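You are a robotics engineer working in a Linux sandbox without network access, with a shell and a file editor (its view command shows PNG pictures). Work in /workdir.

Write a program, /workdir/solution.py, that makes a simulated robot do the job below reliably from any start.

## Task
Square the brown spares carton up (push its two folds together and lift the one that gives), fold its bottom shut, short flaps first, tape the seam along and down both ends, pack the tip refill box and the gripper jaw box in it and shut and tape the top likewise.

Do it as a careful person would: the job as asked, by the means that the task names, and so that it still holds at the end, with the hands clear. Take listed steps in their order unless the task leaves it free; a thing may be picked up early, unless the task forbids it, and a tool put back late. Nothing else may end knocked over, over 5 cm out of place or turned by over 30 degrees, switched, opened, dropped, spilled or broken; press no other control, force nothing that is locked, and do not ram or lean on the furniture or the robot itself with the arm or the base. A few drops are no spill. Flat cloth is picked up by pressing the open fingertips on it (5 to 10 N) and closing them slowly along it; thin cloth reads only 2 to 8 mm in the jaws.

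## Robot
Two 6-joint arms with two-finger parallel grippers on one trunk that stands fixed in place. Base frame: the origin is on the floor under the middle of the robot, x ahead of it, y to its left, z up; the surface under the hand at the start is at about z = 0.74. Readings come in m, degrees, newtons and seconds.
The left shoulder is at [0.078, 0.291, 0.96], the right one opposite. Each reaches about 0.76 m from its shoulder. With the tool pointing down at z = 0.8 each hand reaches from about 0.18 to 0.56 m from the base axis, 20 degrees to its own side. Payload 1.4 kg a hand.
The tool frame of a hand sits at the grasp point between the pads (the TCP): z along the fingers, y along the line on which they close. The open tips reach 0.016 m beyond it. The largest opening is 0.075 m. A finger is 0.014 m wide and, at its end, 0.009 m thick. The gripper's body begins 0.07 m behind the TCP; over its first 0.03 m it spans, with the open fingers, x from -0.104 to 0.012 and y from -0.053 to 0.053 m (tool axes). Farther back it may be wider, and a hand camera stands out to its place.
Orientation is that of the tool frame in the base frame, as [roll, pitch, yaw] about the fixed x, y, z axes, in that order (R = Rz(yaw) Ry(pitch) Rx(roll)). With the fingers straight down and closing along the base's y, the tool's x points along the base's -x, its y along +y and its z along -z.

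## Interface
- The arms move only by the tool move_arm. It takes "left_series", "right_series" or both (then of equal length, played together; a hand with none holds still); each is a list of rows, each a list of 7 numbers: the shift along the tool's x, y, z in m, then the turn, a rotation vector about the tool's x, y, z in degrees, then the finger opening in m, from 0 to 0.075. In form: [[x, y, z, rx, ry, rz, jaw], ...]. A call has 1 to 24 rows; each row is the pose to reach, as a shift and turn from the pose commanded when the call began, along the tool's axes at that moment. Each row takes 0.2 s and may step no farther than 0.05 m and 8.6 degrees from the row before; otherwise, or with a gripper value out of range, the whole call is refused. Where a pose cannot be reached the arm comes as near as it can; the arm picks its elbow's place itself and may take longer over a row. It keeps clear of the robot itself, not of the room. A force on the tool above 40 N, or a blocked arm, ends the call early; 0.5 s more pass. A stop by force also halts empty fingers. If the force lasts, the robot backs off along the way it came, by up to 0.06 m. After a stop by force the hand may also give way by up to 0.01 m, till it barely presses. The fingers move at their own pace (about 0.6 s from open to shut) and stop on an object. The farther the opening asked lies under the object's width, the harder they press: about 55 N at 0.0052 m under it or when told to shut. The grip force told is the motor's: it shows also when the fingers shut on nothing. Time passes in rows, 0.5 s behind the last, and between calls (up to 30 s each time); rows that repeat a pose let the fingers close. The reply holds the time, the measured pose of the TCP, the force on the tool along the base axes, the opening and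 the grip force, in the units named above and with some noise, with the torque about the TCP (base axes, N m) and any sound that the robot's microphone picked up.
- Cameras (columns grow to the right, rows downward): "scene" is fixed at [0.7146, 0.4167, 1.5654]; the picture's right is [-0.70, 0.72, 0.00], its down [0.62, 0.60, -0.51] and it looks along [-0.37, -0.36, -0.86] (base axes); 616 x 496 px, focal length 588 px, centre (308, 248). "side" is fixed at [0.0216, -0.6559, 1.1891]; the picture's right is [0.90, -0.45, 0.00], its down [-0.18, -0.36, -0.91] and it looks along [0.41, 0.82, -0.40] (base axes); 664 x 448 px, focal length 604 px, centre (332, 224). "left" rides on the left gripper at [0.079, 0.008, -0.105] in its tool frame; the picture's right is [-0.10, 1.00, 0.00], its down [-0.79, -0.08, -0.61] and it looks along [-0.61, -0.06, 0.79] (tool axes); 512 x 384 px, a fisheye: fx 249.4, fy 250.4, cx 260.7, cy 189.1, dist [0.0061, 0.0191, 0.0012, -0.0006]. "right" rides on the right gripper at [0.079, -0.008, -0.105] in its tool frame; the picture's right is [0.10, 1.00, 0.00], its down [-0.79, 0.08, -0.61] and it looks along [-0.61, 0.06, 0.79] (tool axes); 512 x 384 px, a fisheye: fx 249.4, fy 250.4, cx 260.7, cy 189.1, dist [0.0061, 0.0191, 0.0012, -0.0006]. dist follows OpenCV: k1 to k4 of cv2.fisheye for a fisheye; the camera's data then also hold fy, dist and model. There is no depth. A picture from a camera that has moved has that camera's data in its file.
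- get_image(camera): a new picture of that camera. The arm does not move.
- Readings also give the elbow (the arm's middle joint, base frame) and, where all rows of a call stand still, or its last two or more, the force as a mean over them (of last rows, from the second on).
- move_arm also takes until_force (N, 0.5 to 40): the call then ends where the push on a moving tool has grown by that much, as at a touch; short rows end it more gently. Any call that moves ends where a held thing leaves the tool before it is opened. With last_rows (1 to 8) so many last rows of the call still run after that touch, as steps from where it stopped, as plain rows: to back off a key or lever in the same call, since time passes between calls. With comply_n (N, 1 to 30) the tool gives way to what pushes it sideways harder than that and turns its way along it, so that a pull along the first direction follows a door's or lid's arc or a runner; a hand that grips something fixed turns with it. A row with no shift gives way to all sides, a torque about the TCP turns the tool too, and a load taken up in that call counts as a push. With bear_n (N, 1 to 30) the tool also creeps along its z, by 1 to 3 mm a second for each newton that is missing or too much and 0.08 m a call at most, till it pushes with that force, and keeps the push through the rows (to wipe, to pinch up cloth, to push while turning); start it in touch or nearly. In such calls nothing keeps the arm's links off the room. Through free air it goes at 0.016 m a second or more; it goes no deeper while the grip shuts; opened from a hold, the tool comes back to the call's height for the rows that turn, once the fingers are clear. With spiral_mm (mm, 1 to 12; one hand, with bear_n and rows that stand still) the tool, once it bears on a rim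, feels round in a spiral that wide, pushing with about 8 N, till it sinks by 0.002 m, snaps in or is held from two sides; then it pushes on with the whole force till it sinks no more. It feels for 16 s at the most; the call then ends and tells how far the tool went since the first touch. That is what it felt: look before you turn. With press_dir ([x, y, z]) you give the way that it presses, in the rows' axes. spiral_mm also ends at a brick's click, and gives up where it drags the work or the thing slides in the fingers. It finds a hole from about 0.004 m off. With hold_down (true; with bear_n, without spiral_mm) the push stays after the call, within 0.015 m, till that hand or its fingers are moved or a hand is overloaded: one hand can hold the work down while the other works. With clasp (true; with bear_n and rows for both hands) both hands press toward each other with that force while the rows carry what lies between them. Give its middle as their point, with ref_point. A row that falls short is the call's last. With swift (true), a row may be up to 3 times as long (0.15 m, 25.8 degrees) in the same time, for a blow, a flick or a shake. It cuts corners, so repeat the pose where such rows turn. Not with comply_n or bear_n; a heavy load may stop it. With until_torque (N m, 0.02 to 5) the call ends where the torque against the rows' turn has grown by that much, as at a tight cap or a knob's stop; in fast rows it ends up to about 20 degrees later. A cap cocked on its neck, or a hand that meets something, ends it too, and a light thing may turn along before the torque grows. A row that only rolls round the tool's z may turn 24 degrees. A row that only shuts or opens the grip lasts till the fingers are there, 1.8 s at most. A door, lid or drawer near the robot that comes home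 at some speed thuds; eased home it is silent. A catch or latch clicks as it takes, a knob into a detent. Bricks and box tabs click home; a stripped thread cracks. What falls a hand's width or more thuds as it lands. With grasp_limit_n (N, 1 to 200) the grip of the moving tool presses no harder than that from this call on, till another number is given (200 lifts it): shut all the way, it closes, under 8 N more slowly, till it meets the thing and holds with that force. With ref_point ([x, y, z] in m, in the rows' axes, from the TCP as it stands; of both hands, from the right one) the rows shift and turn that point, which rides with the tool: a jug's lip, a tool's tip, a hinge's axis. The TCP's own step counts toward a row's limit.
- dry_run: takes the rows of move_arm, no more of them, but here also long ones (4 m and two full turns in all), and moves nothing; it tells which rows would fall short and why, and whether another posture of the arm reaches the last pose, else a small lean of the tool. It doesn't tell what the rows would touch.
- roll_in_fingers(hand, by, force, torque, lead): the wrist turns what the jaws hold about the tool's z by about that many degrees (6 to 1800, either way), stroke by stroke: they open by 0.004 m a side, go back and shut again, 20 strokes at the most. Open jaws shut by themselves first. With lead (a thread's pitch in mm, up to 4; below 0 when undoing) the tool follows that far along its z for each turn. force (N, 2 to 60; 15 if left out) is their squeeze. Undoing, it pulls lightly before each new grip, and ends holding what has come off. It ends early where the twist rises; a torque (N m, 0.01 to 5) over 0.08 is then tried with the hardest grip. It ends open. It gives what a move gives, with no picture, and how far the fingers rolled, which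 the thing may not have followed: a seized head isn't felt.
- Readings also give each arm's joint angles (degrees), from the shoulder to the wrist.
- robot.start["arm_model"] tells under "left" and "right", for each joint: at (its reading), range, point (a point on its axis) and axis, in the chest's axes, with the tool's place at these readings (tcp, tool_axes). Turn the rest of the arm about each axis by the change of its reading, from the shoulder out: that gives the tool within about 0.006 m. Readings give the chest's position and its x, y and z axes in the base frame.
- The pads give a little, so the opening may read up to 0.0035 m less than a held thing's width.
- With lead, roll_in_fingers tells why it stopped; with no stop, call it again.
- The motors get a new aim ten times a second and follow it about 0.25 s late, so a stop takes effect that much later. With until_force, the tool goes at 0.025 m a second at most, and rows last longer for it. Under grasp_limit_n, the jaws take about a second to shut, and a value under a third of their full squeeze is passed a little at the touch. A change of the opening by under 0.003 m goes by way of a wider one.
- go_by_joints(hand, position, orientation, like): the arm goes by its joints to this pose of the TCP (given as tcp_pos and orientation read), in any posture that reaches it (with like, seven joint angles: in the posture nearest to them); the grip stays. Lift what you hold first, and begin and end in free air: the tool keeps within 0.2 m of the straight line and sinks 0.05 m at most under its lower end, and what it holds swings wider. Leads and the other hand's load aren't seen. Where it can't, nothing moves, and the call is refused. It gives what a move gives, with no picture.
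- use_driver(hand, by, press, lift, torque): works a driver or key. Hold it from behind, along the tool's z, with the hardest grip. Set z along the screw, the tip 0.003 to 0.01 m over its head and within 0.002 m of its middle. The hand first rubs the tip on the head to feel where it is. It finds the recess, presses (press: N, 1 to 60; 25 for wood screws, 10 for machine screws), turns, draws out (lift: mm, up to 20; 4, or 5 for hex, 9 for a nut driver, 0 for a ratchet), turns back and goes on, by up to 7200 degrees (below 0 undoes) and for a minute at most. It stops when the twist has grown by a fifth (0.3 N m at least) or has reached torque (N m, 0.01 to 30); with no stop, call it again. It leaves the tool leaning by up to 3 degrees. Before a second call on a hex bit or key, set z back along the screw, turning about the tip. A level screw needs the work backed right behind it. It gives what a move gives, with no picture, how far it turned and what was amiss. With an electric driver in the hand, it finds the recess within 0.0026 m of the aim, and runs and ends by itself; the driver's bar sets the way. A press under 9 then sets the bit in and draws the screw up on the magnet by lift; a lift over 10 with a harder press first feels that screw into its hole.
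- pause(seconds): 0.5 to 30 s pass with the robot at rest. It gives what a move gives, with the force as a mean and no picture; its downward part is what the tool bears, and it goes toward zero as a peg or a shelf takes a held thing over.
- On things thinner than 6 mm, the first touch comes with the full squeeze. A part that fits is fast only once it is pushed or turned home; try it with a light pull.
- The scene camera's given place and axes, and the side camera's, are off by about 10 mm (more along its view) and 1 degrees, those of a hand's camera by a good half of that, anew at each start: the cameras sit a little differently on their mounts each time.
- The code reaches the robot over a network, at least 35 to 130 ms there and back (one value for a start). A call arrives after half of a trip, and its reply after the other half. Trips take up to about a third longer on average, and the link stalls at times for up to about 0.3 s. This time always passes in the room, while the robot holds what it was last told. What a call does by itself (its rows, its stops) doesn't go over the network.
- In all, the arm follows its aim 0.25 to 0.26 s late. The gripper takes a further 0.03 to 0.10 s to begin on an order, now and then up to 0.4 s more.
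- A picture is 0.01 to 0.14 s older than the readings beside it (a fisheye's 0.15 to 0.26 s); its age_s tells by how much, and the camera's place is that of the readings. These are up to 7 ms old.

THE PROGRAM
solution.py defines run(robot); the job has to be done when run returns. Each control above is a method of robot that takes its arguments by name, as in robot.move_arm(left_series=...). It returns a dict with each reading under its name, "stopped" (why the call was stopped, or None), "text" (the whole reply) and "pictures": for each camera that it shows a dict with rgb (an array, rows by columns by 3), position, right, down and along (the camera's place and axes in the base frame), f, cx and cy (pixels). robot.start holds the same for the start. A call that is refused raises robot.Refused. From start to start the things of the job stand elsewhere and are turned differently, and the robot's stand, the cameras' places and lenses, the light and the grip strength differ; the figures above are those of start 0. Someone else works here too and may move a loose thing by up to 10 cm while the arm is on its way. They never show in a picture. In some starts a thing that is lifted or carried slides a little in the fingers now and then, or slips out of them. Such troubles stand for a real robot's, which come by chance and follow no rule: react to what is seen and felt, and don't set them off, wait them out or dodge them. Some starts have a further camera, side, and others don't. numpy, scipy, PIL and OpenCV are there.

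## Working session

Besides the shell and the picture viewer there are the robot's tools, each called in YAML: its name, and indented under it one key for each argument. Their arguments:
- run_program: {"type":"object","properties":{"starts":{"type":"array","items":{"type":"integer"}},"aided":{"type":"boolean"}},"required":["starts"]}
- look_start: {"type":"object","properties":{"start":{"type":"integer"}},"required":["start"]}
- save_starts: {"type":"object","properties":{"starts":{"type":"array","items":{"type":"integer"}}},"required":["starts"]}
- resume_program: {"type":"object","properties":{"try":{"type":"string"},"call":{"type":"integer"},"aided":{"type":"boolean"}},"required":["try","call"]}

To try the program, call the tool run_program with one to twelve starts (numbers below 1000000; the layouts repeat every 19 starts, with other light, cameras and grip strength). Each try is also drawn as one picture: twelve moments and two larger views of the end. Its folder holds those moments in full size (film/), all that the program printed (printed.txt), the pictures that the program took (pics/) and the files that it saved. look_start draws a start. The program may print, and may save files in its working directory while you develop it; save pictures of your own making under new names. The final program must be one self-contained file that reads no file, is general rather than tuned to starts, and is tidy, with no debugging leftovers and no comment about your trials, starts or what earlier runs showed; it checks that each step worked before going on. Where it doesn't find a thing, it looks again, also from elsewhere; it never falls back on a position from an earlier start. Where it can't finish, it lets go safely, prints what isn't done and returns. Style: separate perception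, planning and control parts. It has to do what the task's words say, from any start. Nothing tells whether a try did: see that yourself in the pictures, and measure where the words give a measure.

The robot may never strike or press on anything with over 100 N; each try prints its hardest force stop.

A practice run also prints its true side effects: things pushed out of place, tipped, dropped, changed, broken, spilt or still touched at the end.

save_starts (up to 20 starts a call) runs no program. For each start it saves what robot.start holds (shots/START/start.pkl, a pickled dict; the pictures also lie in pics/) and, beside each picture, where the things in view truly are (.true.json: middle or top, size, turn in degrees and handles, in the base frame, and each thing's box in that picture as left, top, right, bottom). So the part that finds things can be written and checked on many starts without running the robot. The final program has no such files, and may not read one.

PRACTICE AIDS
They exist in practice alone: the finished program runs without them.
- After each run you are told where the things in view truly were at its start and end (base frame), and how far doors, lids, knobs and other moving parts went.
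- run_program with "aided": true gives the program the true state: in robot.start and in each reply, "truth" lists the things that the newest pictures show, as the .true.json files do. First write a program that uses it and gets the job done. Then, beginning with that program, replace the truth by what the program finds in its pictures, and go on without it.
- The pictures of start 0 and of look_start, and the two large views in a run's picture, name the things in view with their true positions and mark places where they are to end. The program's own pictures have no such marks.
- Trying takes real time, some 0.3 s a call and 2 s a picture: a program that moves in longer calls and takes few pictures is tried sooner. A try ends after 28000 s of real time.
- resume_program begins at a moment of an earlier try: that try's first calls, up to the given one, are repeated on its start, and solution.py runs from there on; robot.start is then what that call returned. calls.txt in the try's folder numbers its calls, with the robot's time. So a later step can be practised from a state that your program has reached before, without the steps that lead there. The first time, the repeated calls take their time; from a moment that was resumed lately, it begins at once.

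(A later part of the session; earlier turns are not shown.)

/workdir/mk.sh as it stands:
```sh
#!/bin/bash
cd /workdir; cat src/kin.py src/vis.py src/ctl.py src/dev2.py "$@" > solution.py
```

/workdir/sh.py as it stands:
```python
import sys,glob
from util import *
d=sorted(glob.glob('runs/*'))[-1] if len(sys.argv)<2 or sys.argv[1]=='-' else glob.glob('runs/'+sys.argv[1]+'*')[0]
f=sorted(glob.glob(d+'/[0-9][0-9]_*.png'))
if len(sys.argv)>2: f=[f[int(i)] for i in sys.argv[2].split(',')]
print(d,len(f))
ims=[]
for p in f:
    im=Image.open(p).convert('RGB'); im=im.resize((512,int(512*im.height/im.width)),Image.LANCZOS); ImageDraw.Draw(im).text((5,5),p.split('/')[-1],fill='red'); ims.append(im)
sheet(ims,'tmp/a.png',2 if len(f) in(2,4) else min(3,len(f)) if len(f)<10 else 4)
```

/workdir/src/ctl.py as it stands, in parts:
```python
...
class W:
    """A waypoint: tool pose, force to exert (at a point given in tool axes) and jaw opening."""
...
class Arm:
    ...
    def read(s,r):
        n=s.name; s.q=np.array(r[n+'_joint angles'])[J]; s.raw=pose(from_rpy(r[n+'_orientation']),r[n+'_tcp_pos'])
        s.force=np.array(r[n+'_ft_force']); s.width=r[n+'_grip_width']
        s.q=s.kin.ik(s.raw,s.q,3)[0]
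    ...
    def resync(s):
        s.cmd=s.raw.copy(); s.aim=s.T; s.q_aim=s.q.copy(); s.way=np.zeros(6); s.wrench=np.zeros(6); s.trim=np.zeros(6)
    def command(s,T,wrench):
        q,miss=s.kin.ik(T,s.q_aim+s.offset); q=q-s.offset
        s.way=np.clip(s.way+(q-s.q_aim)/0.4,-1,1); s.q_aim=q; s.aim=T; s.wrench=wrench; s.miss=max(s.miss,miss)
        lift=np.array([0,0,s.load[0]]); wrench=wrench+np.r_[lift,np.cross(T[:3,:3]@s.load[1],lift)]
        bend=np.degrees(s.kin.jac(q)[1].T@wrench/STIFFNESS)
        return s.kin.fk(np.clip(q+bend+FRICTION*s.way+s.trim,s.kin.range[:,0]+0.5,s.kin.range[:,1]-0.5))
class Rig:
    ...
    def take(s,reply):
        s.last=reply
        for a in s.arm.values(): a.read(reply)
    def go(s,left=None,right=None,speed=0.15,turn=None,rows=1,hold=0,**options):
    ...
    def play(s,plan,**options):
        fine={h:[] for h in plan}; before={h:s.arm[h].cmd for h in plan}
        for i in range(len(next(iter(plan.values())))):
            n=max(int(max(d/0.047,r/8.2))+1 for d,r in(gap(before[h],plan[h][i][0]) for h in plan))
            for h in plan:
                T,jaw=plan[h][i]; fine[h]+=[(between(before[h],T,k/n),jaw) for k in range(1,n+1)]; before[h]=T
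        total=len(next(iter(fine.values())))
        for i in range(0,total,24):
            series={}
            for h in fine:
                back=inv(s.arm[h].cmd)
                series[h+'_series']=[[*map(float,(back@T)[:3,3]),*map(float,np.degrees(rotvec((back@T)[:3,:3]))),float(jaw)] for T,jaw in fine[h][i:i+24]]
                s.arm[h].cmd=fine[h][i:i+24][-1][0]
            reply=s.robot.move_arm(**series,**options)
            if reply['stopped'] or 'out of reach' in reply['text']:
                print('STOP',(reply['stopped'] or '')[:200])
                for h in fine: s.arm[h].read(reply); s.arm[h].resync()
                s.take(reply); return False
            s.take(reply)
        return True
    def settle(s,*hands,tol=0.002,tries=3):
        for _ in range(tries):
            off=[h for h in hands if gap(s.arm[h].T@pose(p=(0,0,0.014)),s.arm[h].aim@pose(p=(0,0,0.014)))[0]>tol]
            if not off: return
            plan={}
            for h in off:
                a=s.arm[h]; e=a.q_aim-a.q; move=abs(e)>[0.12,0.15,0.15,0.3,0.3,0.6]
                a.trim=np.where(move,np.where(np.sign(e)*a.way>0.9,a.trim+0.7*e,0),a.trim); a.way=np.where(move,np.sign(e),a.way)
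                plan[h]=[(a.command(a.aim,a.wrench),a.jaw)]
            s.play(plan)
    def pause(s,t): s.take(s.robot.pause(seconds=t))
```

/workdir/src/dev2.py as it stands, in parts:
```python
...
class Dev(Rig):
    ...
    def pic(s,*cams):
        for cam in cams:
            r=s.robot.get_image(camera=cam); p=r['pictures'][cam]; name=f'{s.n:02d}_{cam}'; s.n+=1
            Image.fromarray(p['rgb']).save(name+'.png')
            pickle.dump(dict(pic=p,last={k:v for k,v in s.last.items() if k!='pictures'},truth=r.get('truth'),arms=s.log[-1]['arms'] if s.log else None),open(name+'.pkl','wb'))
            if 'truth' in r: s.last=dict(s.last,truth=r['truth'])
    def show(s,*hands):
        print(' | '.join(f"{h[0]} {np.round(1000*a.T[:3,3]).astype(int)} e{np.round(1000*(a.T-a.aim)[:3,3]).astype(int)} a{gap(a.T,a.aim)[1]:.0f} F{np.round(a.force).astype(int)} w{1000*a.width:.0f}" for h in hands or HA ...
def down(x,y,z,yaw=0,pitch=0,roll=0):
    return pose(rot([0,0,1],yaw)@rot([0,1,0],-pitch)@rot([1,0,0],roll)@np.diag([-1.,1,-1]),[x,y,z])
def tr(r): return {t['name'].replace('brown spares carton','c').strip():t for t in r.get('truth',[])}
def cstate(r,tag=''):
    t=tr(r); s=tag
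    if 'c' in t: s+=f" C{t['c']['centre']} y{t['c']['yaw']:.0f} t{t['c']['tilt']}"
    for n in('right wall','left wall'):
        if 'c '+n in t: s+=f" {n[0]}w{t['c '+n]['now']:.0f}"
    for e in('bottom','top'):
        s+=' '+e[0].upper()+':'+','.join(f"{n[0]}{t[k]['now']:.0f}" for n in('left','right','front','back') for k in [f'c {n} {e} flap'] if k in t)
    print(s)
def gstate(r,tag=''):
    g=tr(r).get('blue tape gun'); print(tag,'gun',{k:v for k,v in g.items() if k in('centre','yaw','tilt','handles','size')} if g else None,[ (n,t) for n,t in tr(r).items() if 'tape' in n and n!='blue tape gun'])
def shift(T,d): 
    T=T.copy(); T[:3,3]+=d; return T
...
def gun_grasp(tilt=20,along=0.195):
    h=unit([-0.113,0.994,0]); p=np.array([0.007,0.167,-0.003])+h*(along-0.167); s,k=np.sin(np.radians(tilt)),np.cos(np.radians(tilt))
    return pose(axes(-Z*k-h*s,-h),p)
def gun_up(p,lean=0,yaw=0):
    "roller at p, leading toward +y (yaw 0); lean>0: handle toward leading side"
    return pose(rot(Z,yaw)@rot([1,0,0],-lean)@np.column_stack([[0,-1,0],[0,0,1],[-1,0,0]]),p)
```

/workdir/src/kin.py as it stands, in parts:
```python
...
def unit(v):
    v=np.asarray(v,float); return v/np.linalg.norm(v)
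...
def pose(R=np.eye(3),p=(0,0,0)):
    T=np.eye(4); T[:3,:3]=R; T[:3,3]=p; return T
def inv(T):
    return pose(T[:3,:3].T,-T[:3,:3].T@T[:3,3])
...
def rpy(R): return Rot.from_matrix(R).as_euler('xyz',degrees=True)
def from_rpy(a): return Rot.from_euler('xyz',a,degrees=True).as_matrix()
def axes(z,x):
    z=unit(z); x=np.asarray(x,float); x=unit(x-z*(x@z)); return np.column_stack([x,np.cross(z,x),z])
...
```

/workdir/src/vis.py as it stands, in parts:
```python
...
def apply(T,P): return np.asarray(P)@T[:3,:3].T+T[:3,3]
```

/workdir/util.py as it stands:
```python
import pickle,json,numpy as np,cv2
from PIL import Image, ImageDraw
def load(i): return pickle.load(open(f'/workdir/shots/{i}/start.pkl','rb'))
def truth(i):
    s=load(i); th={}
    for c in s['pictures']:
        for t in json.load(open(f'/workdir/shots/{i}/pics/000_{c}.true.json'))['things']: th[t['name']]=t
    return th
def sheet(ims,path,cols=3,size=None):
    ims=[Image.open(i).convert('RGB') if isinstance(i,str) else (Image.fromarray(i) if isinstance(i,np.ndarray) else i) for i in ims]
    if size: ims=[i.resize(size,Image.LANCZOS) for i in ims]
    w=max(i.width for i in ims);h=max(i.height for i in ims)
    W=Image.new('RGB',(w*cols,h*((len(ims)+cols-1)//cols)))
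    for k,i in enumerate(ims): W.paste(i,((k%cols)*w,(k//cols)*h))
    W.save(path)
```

resume_program:
  try: "013_start1"
  call: 6
  aided: true

```text
start 1: the program ran to its end; ended at 35 s after 11 calls; force stops 0; side effects: spares gun is still touched; picture: runs/014_start1/film.png
truly, at the start (base frame, m): brown spares carton middle [0.455, 0.088, 0.742], turned -106.0 degrees; tip refill box middle [0.516, 0.347, 0.761], turned 1.0 degrees; brown spares carton inside top [0.412, 0.1, 0.813], turned -106.0 degrees; gripper jaw box middle [0.578, -0.242, 0.758], turned -132.0 degrees; blue tape gun middle [0.38, -0.329, 0.769], turned -82.0 degrees; brown spares carton right wall middle [0.407, -0.081, 0.744], turned to 2.0 degrees (shut 90.0, open 0.0); brown spares carton right bottom flap middle [0.328, -0.058, 0.744], turned to -0.0 degrees (shut 90.0, open 0.0); brown spares carton right top flap middle [0.486, -0.103, 0.744], turned to -0.0 degrees (shut 90.0, open 0.0); brown spares carton back wall middle [0.417, -0.047, 0.751], turned to 178.0 degrees (shut 90.0, open 0.0); brown spares carton back bottom flap middle [0.334, -0.023, 0.751], turned to 0.0 degrees (shut 90.0, open 0.0); brown spares carton left bottom flap middle [0.385, 0.144, 0.748], turned to 0.0 degrees (shut 90.0, open 0.0)
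truly, at the end (base frame, m): brown spares carton middle [0.448, 0.197, 0.742], turned -93.0 degrees; tip refill box middle [0.516, 0.347, 0.761], turned 1.0 degrees; brown spares carton inside top [0.403, 0.199, 0.813], turned -93.0 degrees; gripper jaw box middle [0.578, -0.242, 0.758], turned -132.0 degrees; blue tape gun middle [0.433, -0.022, 0.942], turned -82.0 degrees; brown spares carton back wall middle [0.441, 0.058, 0.751], turned to 178.0 degrees (shut 90.0, open 0.0); brown spares carton back bottom flap middle [0.355, 0.061, 0.751], turned to 0.0 degrees (shut 90.0, open 0.0); brown spares carton right bottom flap middle [0.357, 0.026, 0.744], turned to -0.0 degrees (shut 90.0, open 0.0); brown spares carton back top flap middle [0.528, 0.054, 0.751], turned to 0.0 degrees (shut 90.0, open 0.0); brown spares carton left bottom flap middle [0.367, 0.236, 0.748], turned to 0.0 degrees (shut 90.0, open 0.0); brown spares carton front bottom flap middle [0.361, 0.201, 0.742], turned to 0.0 degrees (shut 90.0, open 0.0); brown spares carton front top flap middle [0.534, 0.193, 0.742], turned to 0.0 degrees (shut 90.0, open 0.0); brown spares carton left wall middle [0.449, 0.232, 0.748], turned to 2.0 degrees (shut 90.0, open 0.0); brown spares carton left top flap middle [0.532, 0.229, 0.748], turned to 0.0 degrees (shut 90.0, open 0.0); leaflet middle [0.739, 0.114, 0.873], turned -89.0 degrees
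truly, parts that move: brown spares carton right wall turns from 90 (shut) to 0 (open) degrees: 2 at the start, 2 to 2 on the way, 2 at the end; brown spares carton right bottom flap turns from 90 (shut) to 0 (open) degrees: -0 at the start, -0 to -0 on the way, -0 at the end; brown spares carton right top flap turns from 90 (shut) to 0 (open) degrees: -0 at the start, -0 to -0 on the way, -0 at the end; brown spares carton back wall turns from 90 (shut) to 0 (open) degrees: 178 at the start, 178 to 178 on the way, 178 at the end; brown spares carton back bottom flap turns from 90 (shut) to 0 (open) degrees: 0 at the start, 0 to 0 on the way, 0 at the end; brown spares carton left bottom flap turns from 90 (shut) to 0 (open) degrees: 0 at the start, 0 to 0 on the way, 0 at the end; brown spares carton front bottom flap turns from 90 (shut) to 0 (open) degrees: 0 at the start, 0 to 0 on the way, 0 at the end; brown spares carton back top flap turns from 90 (shut) to 0 (open) degrees: 0 at the start, 0 to 0 on the way, 0 at the end
STOP 
['right hand out of reach, approached as far as the arm can: row 5 (row 5: joint 4 at its end (1 is at the shoulder); short by 0.013 m and 0.0 degrees)']
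r [ 375 -236 1013] e[0 0 0] a0 F[-2 -2 -5] w22
r [ 419 -115  941] e[ -4 -25 -16] a7 F[0 0 0] w22
r [419 -80 938] e[ -4 -30 -19] a9 F[-1 -3  0] w22
 gun {'centre': [0.423, -0.125, 0.9], 'size': [0.307, 0.125, 0.058], 'yaw': -91.0, 'tilt': 90, 'handles': [[0.424, -0.065, 0.974]]} []
r [420 -40 937] e[ -3 -30 -20] a9 F[-1 -2  0] w22
 gun {'centre': [0.426, -0.085, 0.9], 'size': [0.307, 0.125, 0.058], 'yaw': -90.0, 'tilt': 91, 'handles': [[0.426, -0.025, 0.973]]} []
r [421  -1 937] e[ -2 -31 -20] a9 F[-1 -2  0] w22
 gun {'centre': [0.428, -0.046, 0.9], 'size': [0.307, 0.125, 0.058], 'yaw': -88.0, 'tilt': 91, 'handles': [[0.426, 0.015, 0.974]]} []
r [426  19 985] e[  3 -11 -12] a4 F[ 1  1 -5] w22
 gun {'centre': [0.433, -0.022, 0.942], 'size': [0.307, 0.125, 0.058], 'yaw': -82.0, 'tilt': 94, 'handles': [[0.428, 0.032, 1.02]]} []
 C[0.448, 0.197, 0.742] y-93 t0 rw2 lw2 B:l0,r-0,f0,b0 T:l0,r-0,f0,b0
```

```bash
cd /workdir; python3 - <<'E'
import sys; sys.path.insert(0,'/workdir')
from util import *
d='runs/014_start1/'
sheet([Image.open(d+n+'.png').crop((100,20,400,320)).resize((660,660),Image.LANCZOS) for n in ('00_scene','01_scene','02_scene')],'tmp/a.png',3)
E
```

```text
(no output)
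```

View /workdir/tmp/a.png

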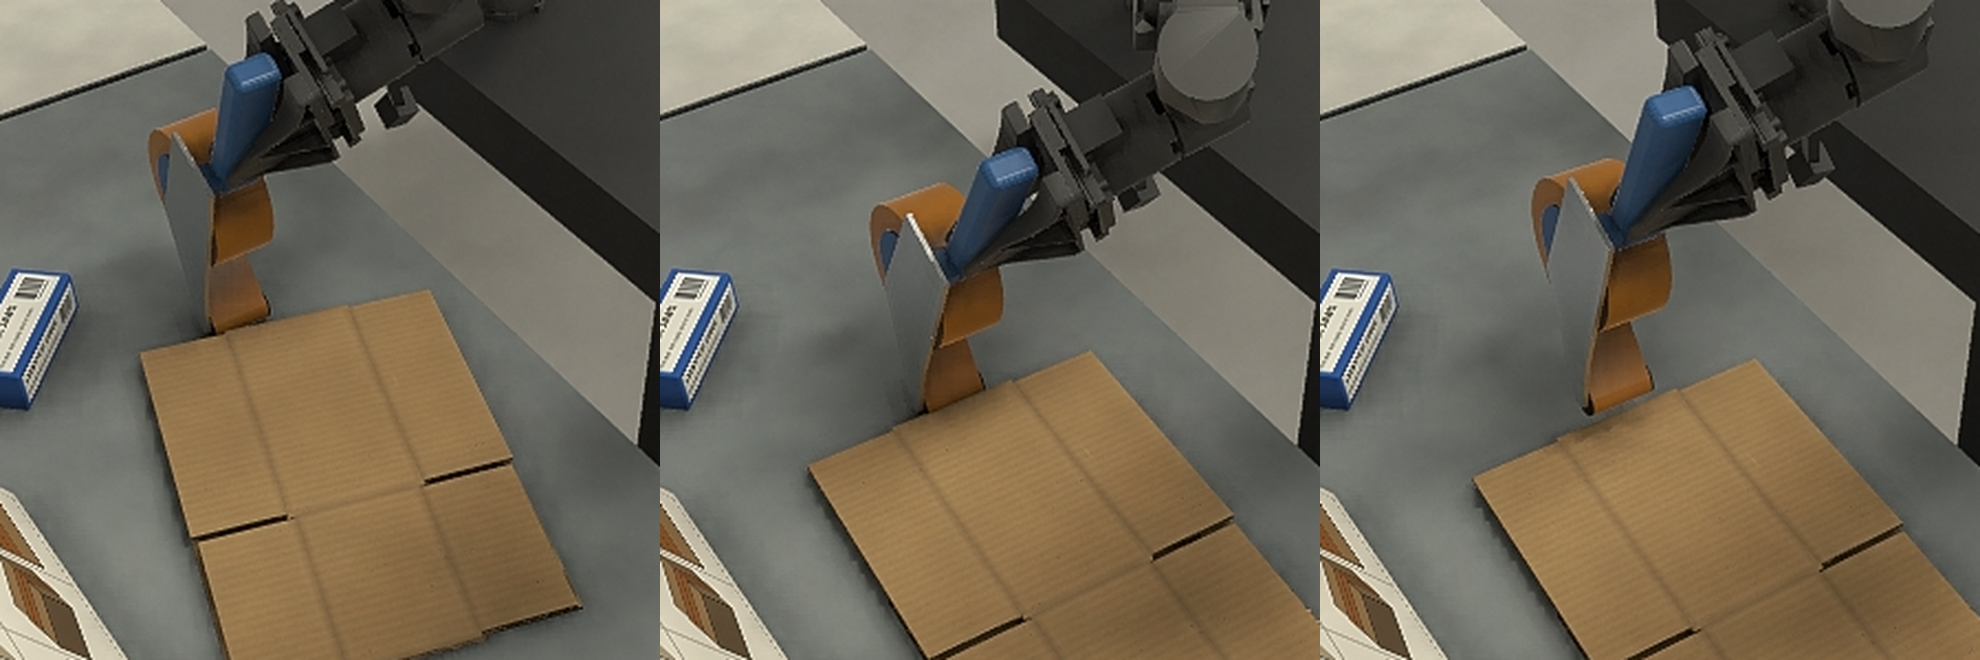

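```bash
cd /workdir; python3 - <<'E'
s=open('src/ctl.py').read()
s=s.replace("""                s.take(reply); return False
""","""                s.take(reply)
                for h in fine: s.anchor(h)
                return False
""")
s=s.replace("""    def settle(""","""    def anchor(s,h):
        a=s.arm[h]; a.resync(); a.miss=0; a.cmd=a.command(a.aim,a.wrench)
        s.take(s.robot.go_by_joints(hand=h,position=[*map(float,a.cmd[:3,3])],orientation=[*map(float,rpy(a.cmd[:3,:3]))],like=[*map(float,np.insert(a.q,2,0))]))
    def settle(""")
open('src/ctl.py','w').write(s)
s=open('mock.py').read()
s=s.replace("    def pause(","    def go_by_joints(s,hand,position,orientation,like): s.cmd[hand]=pose(from_rpy(orientation),position); return s.cur\n    def pause(")
open('mock.py','w').write(s)
E
cat > exp5.py <<'E'
RESUME='014_start1'
def run(robot):
    d=Dev(robot); g=gun_grasp(); d.arm['right'].load=(4.3,apply(inv(g),[0.035,0.125,0])); at=inv(g)[:3,3]
    d.anchor('right'); d.show('right')
    U=lambda y,z,lean=10: gun_up([0.44,y,0.7525+0.012+z],lean)@g
    d.go(right=U(0.0,0.03)); d.show('right')
    d.go(right=W(U(0.0,0),-6*Z,at=at),speed=0.04); d.show('right'); d.pic('scene')
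    for y in(0.04,0.08,0.12):
        d.go(right=W(U(y,0),-6*Z,at=at),speed=0.04); d.show('right'); gstate(d.last)
    d.pic('scene')
    d.go(right=U(0.12,0.04),speed=0.04); d.show('right'); d.pic('scene'); gstate(d.last); cstate(d.last)
E
./mk.sh exp5.py; python3 mock.py 1 | grep -i -E "mock|reach"; tail -3 runs/014_start1/calls.txt
```

```text
mock ok 6 11.2
15 32.9 s get_image
16 34.8 s move_arm
17 35.0 s get_image
```

resume_program:
  try: "014_start1"
  call: 16
  aided: true

```text
start 1: the program ran to its end; ended at 47 s after 11 calls; force stops 0; side effects: spares gun is still touched; picture: runs/015_start1/film.png
truly, at the start (base frame, m): brown spares carton middle [0.455, 0.088, 0.742], turned -106.0 degrees; tip refill box middle [0.516, 0.347, 0.761], turned 1.0 degrees; brown spares carton inside top [0.412, 0.1, 0.813], turned -106.0 degrees; gripper jaw box middle [0.578, -0.242, 0.758], turned -132.0 degrees; blue tape gun middle [0.38, -0.329, 0.769], turned -82.0 degrees; brown spares carton right wall middle [0.407, -0.081, 0.744], turned to 2.0 degrees (shut 90.0, open 0.0); brown spares carton right bottom flap middle [0.328, -0.058, 0.744], turned to -0.0 degrees (shut 90.0, open 0.0); brown spares carton right top flap middle [0.486, -0.103, 0.744], turned to -0.0 degrees (shut 90.0, open 0.0); brown spares carton back wall middle [0.417, -0.047, 0.751], turned to 178.0 degrees (shut 90.0, open 0.0); brown spares carton back bottom flap middle [0.334, -0.023, 0.751], turned to 0.0 degrees (shut 90.0, open 0.0); brown spares carton left bottom flap middle [0.385, 0.144, 0.748], turned to 0.0 degrees (shut 90.0, open 0.0)
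truly, at the end (base frame, m): brown spares carton middle [0.448, 0.197, 0.742], turned -93.0 degrees; tip refill box middle [0.516, 0.347, 0.761], turned 1.0 degrees; brown spares carton inside top [0.403, 0.199, 0.813], turned -93.0 degrees; gripper jaw box middle [0.578, -0.242, 0.758], turned -132.0 degrees; blue tape gun middle [0.45, 0.113, 0.955], turned -83.0 degrees; brown spares carton back wall middle [0.441, 0.057, 0.751], turned to 178.0 degrees (shut 90.0, open 0.0); brown spares carton left wall middle [0.45, 0.232, 0.748], turned to 2.0 degrees (shut 90.0, open 0.0); brown spares carton front top flap middle [0.534, 0.192, 0.742], turned to 0.0 degrees (shut 90.0, open 0.0); brown spares carton back top flap middle [0.527, 0.053, 0.751], turned to 0.0 degrees (shut 90.0, open 0.0); brown spares carton front bottom flap middle [0.362, 0.201, 0.742], turned to 0.0 degrees (shut 90.0, open 0.0); brown spares carton left top flap middle [0.532, 0.228, 0.748], turned to 0.0 degrees (shut 90.0, open 0.0); brown spares carton back bottom flap middle [0.355, 0.061, 0.751], turned to 0.0 degrees (shut 90.0, open 0.0); brown spares carton left bottom flap middle [0.367, 0.236, 0.748], turned to 0.0 degrees (shut 90.0, open 0.0); brown spares carton right bottom flap middle [0.357, 0.026, 0.744], turned to 0.0 degrees (shut 90.0, open 0.0); leaflet middle [0.739, 0.114, 0.873], turned -89.0 degrees
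truly, parts that move: brown spares carton right wall turns from 90 (shut) to 0 (open) degrees: 2 at the start, 2 to 2 on the way, 2 at the end; brown spares carton right bottom flap turns from 90 (shut) to 0 (open) degrees: -0 at the start, -0 to -0 on the way, 0 at the end; brown spares carton right top flap turns from 90 (shut) to 0 (open) degrees: -0 at the start, -0 to -0 on the way, 0 at the end; brown spares carton back wall turns from 90 (shut) to 0 (open) degrees: 178 at the start, 178 to 178 on the way, 178 at the end; brown spares carton back bottom flap turns from 90 (shut) to 0 (open) degrees: 0 at the start, 0 to 0 on the way, 0 at the end; brown spares carton left bottom flap turns from 90 (shut) to 0 (open) degrees: 0 at the start, 0 to 0 on the way, 0 at the end; brown spares carton front bottom flap turns from 90 (shut) to 0 (open) degrees: 0 at the start, 0 to 0 on the way, 0 at the end; brown spares carton back top flap turns from 90 (shut) to 0 (open) degrees: 0 at the start, 0 to 0 on the way, 0 at the end
r [426  18 984] e[ 0 -2 -1] a1 F[ 0 -1 -4] w22
r [442  32 991] e[-1  2  4] a1 F[-1 -1 -2] w22
r [441  32 954] e[-2  2 -3] a1 F[0 0 4] w22
r [442  60 952] e[ -1 -10  -5] a3 F[-1 -3  1] w22
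 gun {'centre': [0.449, 0.019, 0.912], 'size': [0.307, 0.125, 0.058], 'yaw': -87.0, 'tilt': 92, 'handles': [[0.447, 0.071, 0.991]]} []
r [443 102 954] e[ 0 -8 -3] a3 F[ 0 -4  1] w22
 gun {'centre': [0.45, 0.06, 0.913], 'size': [0.307, 0.125, 0.058], 'yaw': -86.0, 'tilt': 92, 'handles': [[0.448, 0.113, 0.992]]} []
STOP 
['right hand out of reach, approached as far as the arm can: row 5 (row 5: the arm would meet the other arm; short by 0.004 m and 0.0 degrees)']
r [444 135 958] e[ 1 -2  2] a0 F[ 0  0 -1] w22
 gun {'centre': [0.45, 0.096, 0.915], 'size': [0.307, 0.125, 0.058], 'yaw': -85.0, 'tilt': 93, 'handles': [[0.448, 0.148, 0.994]]} []
r [ 443  151 1003] e[0 1 6] a2 F[-2 -4 -5] w22
 gun {'centre': [0.451, 0.114, 0.956], 'size': [0.307, 0.125, 0.058], 'yaw': -83.0, 'tilt': 93, 'handles': [[0.447, 0.161, 1.038]]} []
 C[0.448, 0.197, 0.742] y-93 t0 rw2 lw2 B:l0,r0,f0,b0 T:l0,r0,f0,b0
```

```bash
cd /workdir; python3 - <<'E'
import sys; sys.path.insert(0,'/workdir')
from util import *
d='runs/015_start1/'
sheet([Image.open(d+n+'.png').crop((130,60,430,360)).resize((600,600),Image.LANCZOS) for n in ('00_scene','01_scene','02_scene')],'tmp/a.png',3)
E
```

```text
(no output)
```

View /workdir/tmp/a.png

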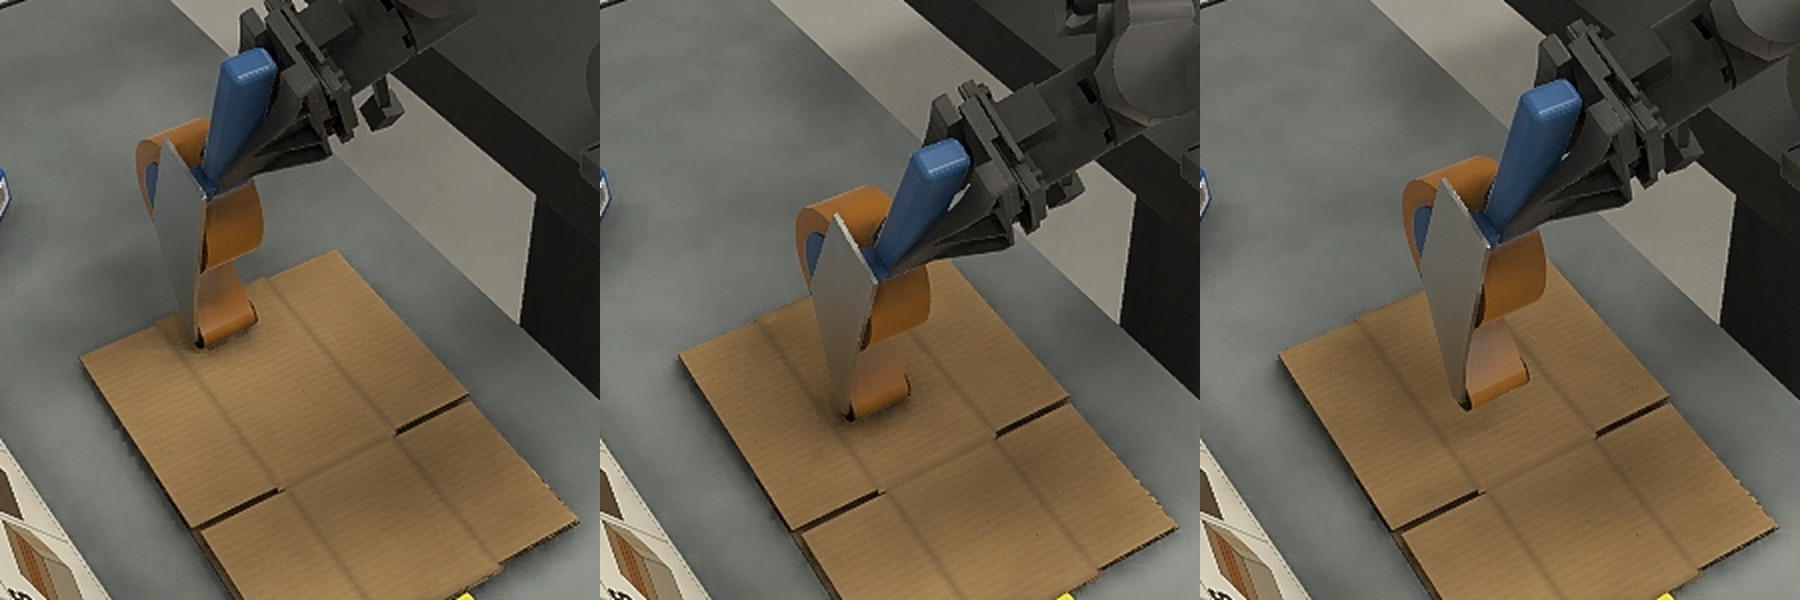

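```bash
cd /workdir; ls runs/008_start1 runs/008_start12 | head -60; python3 sh.py 008_start1/ 
```

```text
runs/008_start1:
film
film.png
pics
printed.txt
solution.py

runs/008_start12:
film
film.png
pics
printed.txt
solution.py
runs/008_start1/film 12
```

```bash
cd /workdir; cat exp3.py; ls tmp pics
```

```text
def run(robot):
    d=Dev(robot); t=tr(robot.start); c=np.array(t['c']['centre'])-[0,0.07,0]; rng=np.random.default_rng(1)
    park={'left':down(0.28,0.36,1.0),'right':down(0.28,-0.36,1.0)}
    d.move(left=park['left'],right=park['right'])
    for h,sg in(('left',1),('right',-1)):
        n=0
        while n<14:
            T=down(rng.uniform(0.28,0.45),c[1]+sg*rng.uniform(-0.05,0.15),rng.uniform(0.83,1.02),yaw=-sg*rng.uniform(-30,80),pitch=rng.uniform(-15,35),roll=-sg*rng.uniform(-15,35))
            q,e=d.kin[h].ik(T,d.q(h))
            if e>1e-3 or d.kin[h].margin(q)<8: continue
            cam=(T@[0.079,0,-0.105,1])[:3]; al=T[:3,:3]@[-0.61,0,0.79]; r=unit(c-cam); rt=T[:3,:3].T@r
            if r@al<0.8 or rt[2]<0.8 or (T@[-0.11,0,-0.09,1])[0]>0.55: continue
            d.move(**{h:T},hold=n%2*2,step=0.04,astep=8); d.pic(h); n+=1
        d.move(**{h:park[h]})
    d.pic('scene')
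pics:

tmp:
a.png
all.png
b.png
cal.pkl
dims.py
gun.py
```

```bash
cd /workdir; cat > exp6.py <<'E'
def look(p,dist,z,x):
    "tool pose whose camera sees p at dist, along a ray 25 deg from tool z toward -x"
    R=axes(z,x); ray=R@unit([-0.25,0,0.97]); return pose(R,np.asarray(p)-ray*dist-R@[0.079,0,-0.105])
def run(robot):
    d=Dev(robot); t=tr(robot.start); G=pose(p=np.array(t['blue tape gun']['centre'])+[-0.031,-0.147,0]); g=gun_grasp(); at=inv(g)[:3,3]
    p=G[:3,3]+[0.01,0.02,0.02]
    d.go(down(0.2,0.45,1.0,yaw=45),look(p,0.16,[0,-0.25,-1],[0,1,0])@np.eye(4) if 0 else look(p,0.16,[0,-0.25,-1],[0,-1,0])); d.pic('right')
    d.go(right=look(p,0.17,[0.6,-0.25,-1],[0,-1,0])); d.pic('right')
    d.go(right=look(p,0.17,[-0.5,-0.25,-1],[0,-1,0])); d.pic('right')
    d.go(right=W(shift(G@g,0.08*Z),jaw=0.05)); d.go(right=G@g,speed=0.08); d.settle('right')
    d.go(right=W(jaw=0.0),rows=5); d.arm['right'].load=(4.3,apply(inv(g),[0.035,0.125,0]))
    U=lambda y,z,lean=10: gun_up([0.44,y,0.7525+0.012+z],lean)@g
    d.go(right=[shift(G@g,[0.05,0,0.1]),shift(G@g,[0.1,0.05,0.2]),U(-0.07,0.04)]); d.show('right')
    for lean,N,ys in((10,16,(-0.07,-0.02)),(-35,8,(-0.02,0.03)),(50,8,(-0.09,-0.04)),(10,8,(0.02,-0.05))):
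        d.go(right=U(ys[0],0.02,lean)); d.show('right')
        d.go(right=W(U(ys[0],0,lean),-N*Z,at=at),speed=0.04); d.show('right')
        d.go(right=W(U(ys[1],0,lean),-N*Z,at=at),speed=0.04); d.show('right')
        d.go(right=U(ys[1],0.03,lean),speed=0.05); d.show('right'); d.pic('scene'); cstate(d.last)
E
./mk.sh exp6.py; python3 mock.py 1 | grep -i -E "mock|reach"
```

```text
mock ok 27 47.9
```

run_program:
  starts: [1]
  aided: true

```text
start 1: the program ran to its end; ended at 56 s after 33 calls; force stops 0; side effects: spares gun is still touched; picture: runs/016_start1/film.png
truly, at the start (base frame, m): brown spares carton middle [0.455, 0.088, 0.742], turned -106.0 degrees; tip refill box middle [0.516, 0.347, 0.761], turned 1.0 degrees; brown spares carton inside top [0.412, 0.1, 0.813], turned -106.0 degrees; gripper jaw box middle [0.578, -0.242, 0.758], turned -132.0 degrees; blue tape gun middle [0.38, -0.329, 0.769], turned -82.0 degrees; brown spares carton right wall middle [0.407, -0.081, 0.744], turned to 2.0 degrees (shut 90.0, open 0.0); brown spares carton right bottom flap middle [0.328, -0.058, 0.744], turned to -0.0 degrees (shut 90.0, open 0.0); brown spares carton right top flap middle [0.486, -0.103, 0.744], turned to -0.0 degrees (shut 90.0, open 0.0); brown spares carton back wall middle [0.417, -0.047, 0.751], turned to 178.0 degrees (shut 90.0, open 0.0); brown spares carton back bottom flap middle [0.334, -0.023, 0.751], turned to 0.0 degrees (shut 90.0, open 0.0); brown spares carton left bottom flap middle [0.385, 0.144, 0.748], turned to 0.0 degrees (shut 90.0, open 0.0)
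truly, at the end (base frame, m): brown spares carton middle [0.455, 0.088, 0.742], turned -106.0 degrees; tip refill box middle [0.516, 0.347, 0.761], turned 1.0 degrees; brown spares carton inside top [0.412, 0.1, 0.813], turned -106.0 degrees; gripper jaw box middle [0.578, -0.242, 0.758], turned -132.0 degrees; blue tape gun middle [0.447, -0.053, 0.939], turned -89.0 degrees; brown spares carton back wall middle [0.417, -0.047, 0.751], turned to 178.0 degrees (shut 90.0, open 0.0); brown spares carton back top flap middle [0.5, -0.07, 0.751], turned to 0.0 degrees (shut 90.0, open 0.0); brown spares carton back bottom flap middle [0.334, -0.023, 0.751], turned to 0.0 degrees (shut 90.0, open 0.0); brown spares carton right bottom flap middle [0.328, -0.058, 0.744], turned to 0.0 degrees (shut 90.0, open 0.0); brown spares carton front top flap middle [0.538, 0.064, 0.742], turned to 0.1 degrees (shut 90.0, open 0.0); brown spares carton left wall middle [0.464, 0.122, 0.748], turned to 2.0 degrees (shut 90.0, open 0.0); brown spares carton left top flap middle [0.544, 0.099, 0.748], turned to 0.0 degrees (shut 90.0, open 0.0); brown spares carton front bottom flap middle [0.372, 0.111, 0.742], turned to 0.0 degrees (shut 90.0, open 0.0); brown spares carton left bottom flap middle [0.385, 0.144, 0.748], turned to 0.0 degrees (shut 90.0, open 0.0); leaflet middle [0.739, 0.114, 0.873], turned -89.0 degrees
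truly, parts that move: brown spares carton right wall turns from 90 (shut) to 0 (open) degrees: 2 at the start, 2 to 2 on the way, 2 at the end; brown spares carton right bottom flap turns from 90 (shut) to 0 (open) degrees: -0 at the start, -0 to -0 on the way, 0 at the end; brown spares carton right top flap turns from 90 (shut) to 0 (open) degrees: -0 at the start, -0 to -0 on the way, -0 at the end; brown spares carton back wall turns from 90 (shut) to 0 (open) degrees: 178 at the start, 178 to 178 on the way, 178 at the end; brown spares carton back bottom flap turns from 90 (shut) to 0 (open) degrees: 0 at the start, 0 to 0 on the way, 0 at the end; brown spares carton left bottom flap turns from 90 (shut) to 0 (open) degrees: 0 at the start, 0 to 0 on the way, 0 at the end; brown spares carton back top flap turns from 90 (shut) to 0 (open) degrees: 0 at the start, 0 to 0 on the way, 0 at the end; brown spares carton front top flap turns from 90 (shut) to 0 (open) degrees: 0 at the start, 0 to 0.1 on the way, 0.1 at the end
r [441 -38 993] e[-2  2 -4] a2 F[ 0  1 -2] w22
r [441 -40 975] e[-2  0 -2] a1 F[ 0  0 -4] w22
r [438 -44 952] e[-5 -4 -5] a2 F[-1  0 14] w22
r [439 -14 945] e[ -4 -24 -12] a9 F[ 1 -2 10] w22
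r [444   9 985] e[ 1 -1 -2] a1 F[ 1  0 -5] w22
 C[0.455, 0.088, 0.742] y-106 t0 lw2 B:l0,r0,f-0,b0 T:l0,f0,b0
r [ 444 -133  941] e[ 1  2 -1] a1 F[ 1  1 -4] w22
r [ 442 -133  924] e[-1  2  2] a1 F[-3 -2  9] w22
r [449 -94 927] e[  6 -10   6] a2 F[-4 -5  9] w22
r [444 -89 949] e[ 1 -4 -3] a2 F[ 0  0 -5] w22
 C[0.455, 0.088, 0.742] y-106 t0 lw2 B:l0,r-0,f0,b0 T:l0,f0,b0
r [443  58 909] e[ 0  1 -3] a1 F[ 0 -3 -4] w22
r [443  60 891] e[ 0  4 -1] a2 F[0 1 3] w22
r [443 103 889] e[ 0 -3 -4] a1 F[-1 -4  2] w22
r [439 106 909] e[ -4  -1 -14] a1 F[-1 -1 -4] w22
 C[0.455, 0.088, 0.742] y-106 t0 lw2 B:l0,r0,f0,b0 T:l0,f0,b0
r [443  51 974] e[ 0  1 -3] a1 F[ 1  3 -4] w22
r [442  52 958] e[-1  2  1] a1 F[-2  0  8] w22
r [442 -17 958] e[-1  3  1] a1 F[1 2 5] w22
r [442 -17 983] e[-1  3 -4] a2 F[ 0  0 -4] w22
 C[0.455, 0.088, 0.742] y-106 t0 lw2 B:l0,r0,f0,b0 T:l0,f0,b0
```

```bash
cd /workdir; python3 - <<'E'
import sys; sys.path.insert(0,'/workdir')
from util import *
d='runs/016_start1/'
sheet([Image.open(d+n+'.png').crop((110,0,410,220)).resize((660,484),Image.LANCZOS) for n in ('00_right','01_right','02_right')]+[Image.open(d+n+'.png').crop((100,40,400,260)).resize((660,484),Image.LANCZOS) for n in ('04_scene','05_scene','06_scene')],'tmp/a.png',3)
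E
```

```text
(no output)
```

View /workdir/tmp/a.png

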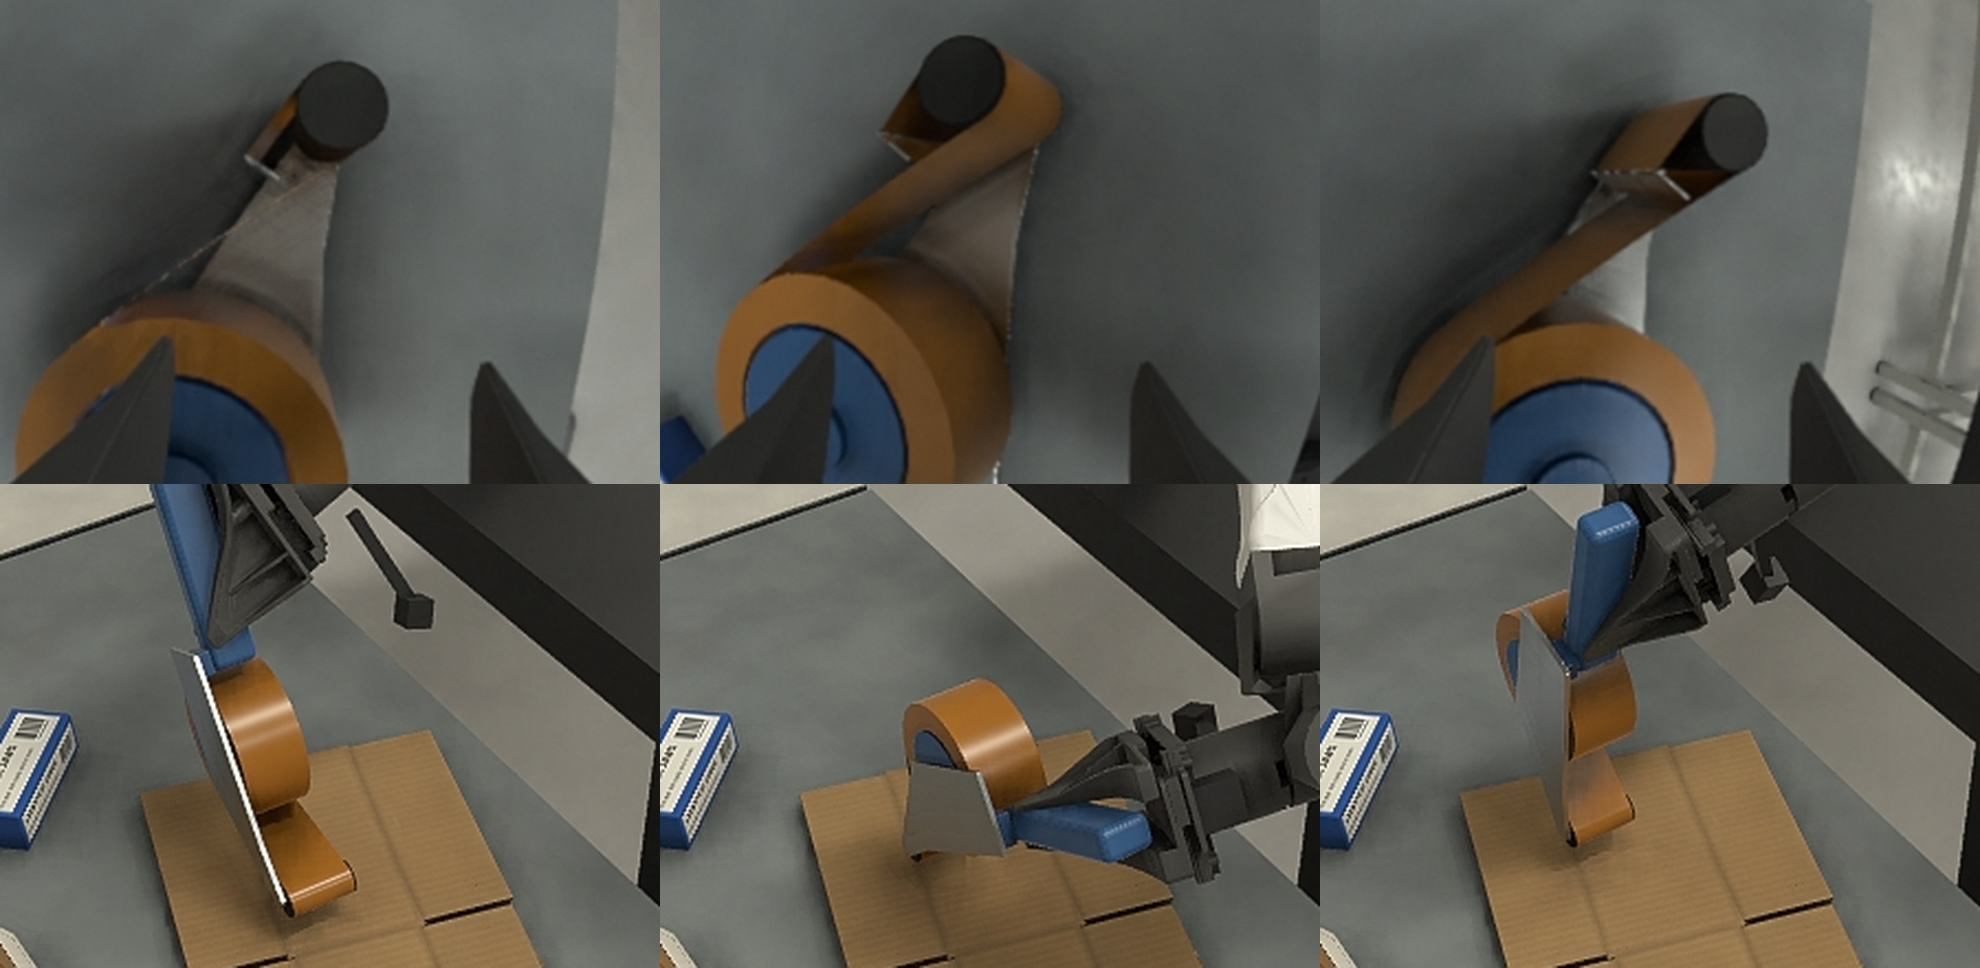

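```bash
cd /workdir
cat > tmp/top.py <<'E'
import sys; sys.path.insert(0,'/workdir'); sys.path.insert(0,'/workdir/src')
from util import *
S=420
def px(p): return (int(200-p[1]*S*0.8),int(260-(p[0]-0.1)*S*0.8))
ims=[]
for i in range(19):
    t=truth(i); im=Image.new('RGB',(400,270),'white'); d=ImageDraw.Draw(im)
    def rect(c,yaw,a,b,col):
        u=np.array([np.cos(np.radians(yaw)),np.sin(np.radians(yaw))]); v=np.array([-u[1],u[0]]); c=np.array(c[:2])
        d.polygon([px(c+u*x+v*y) for x,y in((a[0],b[0]),(a[1],b[0]),(a[1],b[1]),(a[0],b[1]))],outline=col)
    for y in np.arange(-0.5,0.51,0.1): d.line([px((0.1,y)),px((0.9,y))],fill=(230,230,230) if abs(y)>0.01 else (150,150,150))
    for x in np.arange(0.2,0.81,0.1): d.line([px((x,-0.6)),px((x,0.6))],fill=(230,230,230))
    for n,o in t.items():
        if n=='brown spares carton': rect(o['centre'],o['yaw'],(-0.105,0.245),(-0.122,0.122),'brown'); rect(o['centre'],o['yaw'],(-0.105,0.105),(-0.05,0.05),'brown')
        elif n in('tip refill box','gripper jaw box','leaflet'):
            s=o['size']; rect(o['centre'],o['yaw'],(-s[0]/2,s[0]/2),(-s[1]/2,s[1]/2),{'t':'orange','g':'blue','l':'black'}[n[0]])
        elif n=='blue tape gun':
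            G=np.array(o['centre'][:2])+[-0.031,-0.147]; c=px(G+[0.044,0.113]); r=0.054*S*0.8
            d.ellipse([c[0]-r,c[1]-r,c[0]+r,c[1]+r],outline='green'); d.line([px(G),px(G+[0.007,0.167]),px(G+[-0.0075,0.295])],fill='green',width=6)
        elif 'carton' not in n: d.text(px(o.get('centre',o.get('top'))),n,fill='red')
    d.text((5,5),f"{i} {list(load(i)['pictures'])}",fill='black'); ims.append(im)
sheet(ims,'tmp/a.png',5)
E
python3 tmp/top.py
```

```text
(no output)
```

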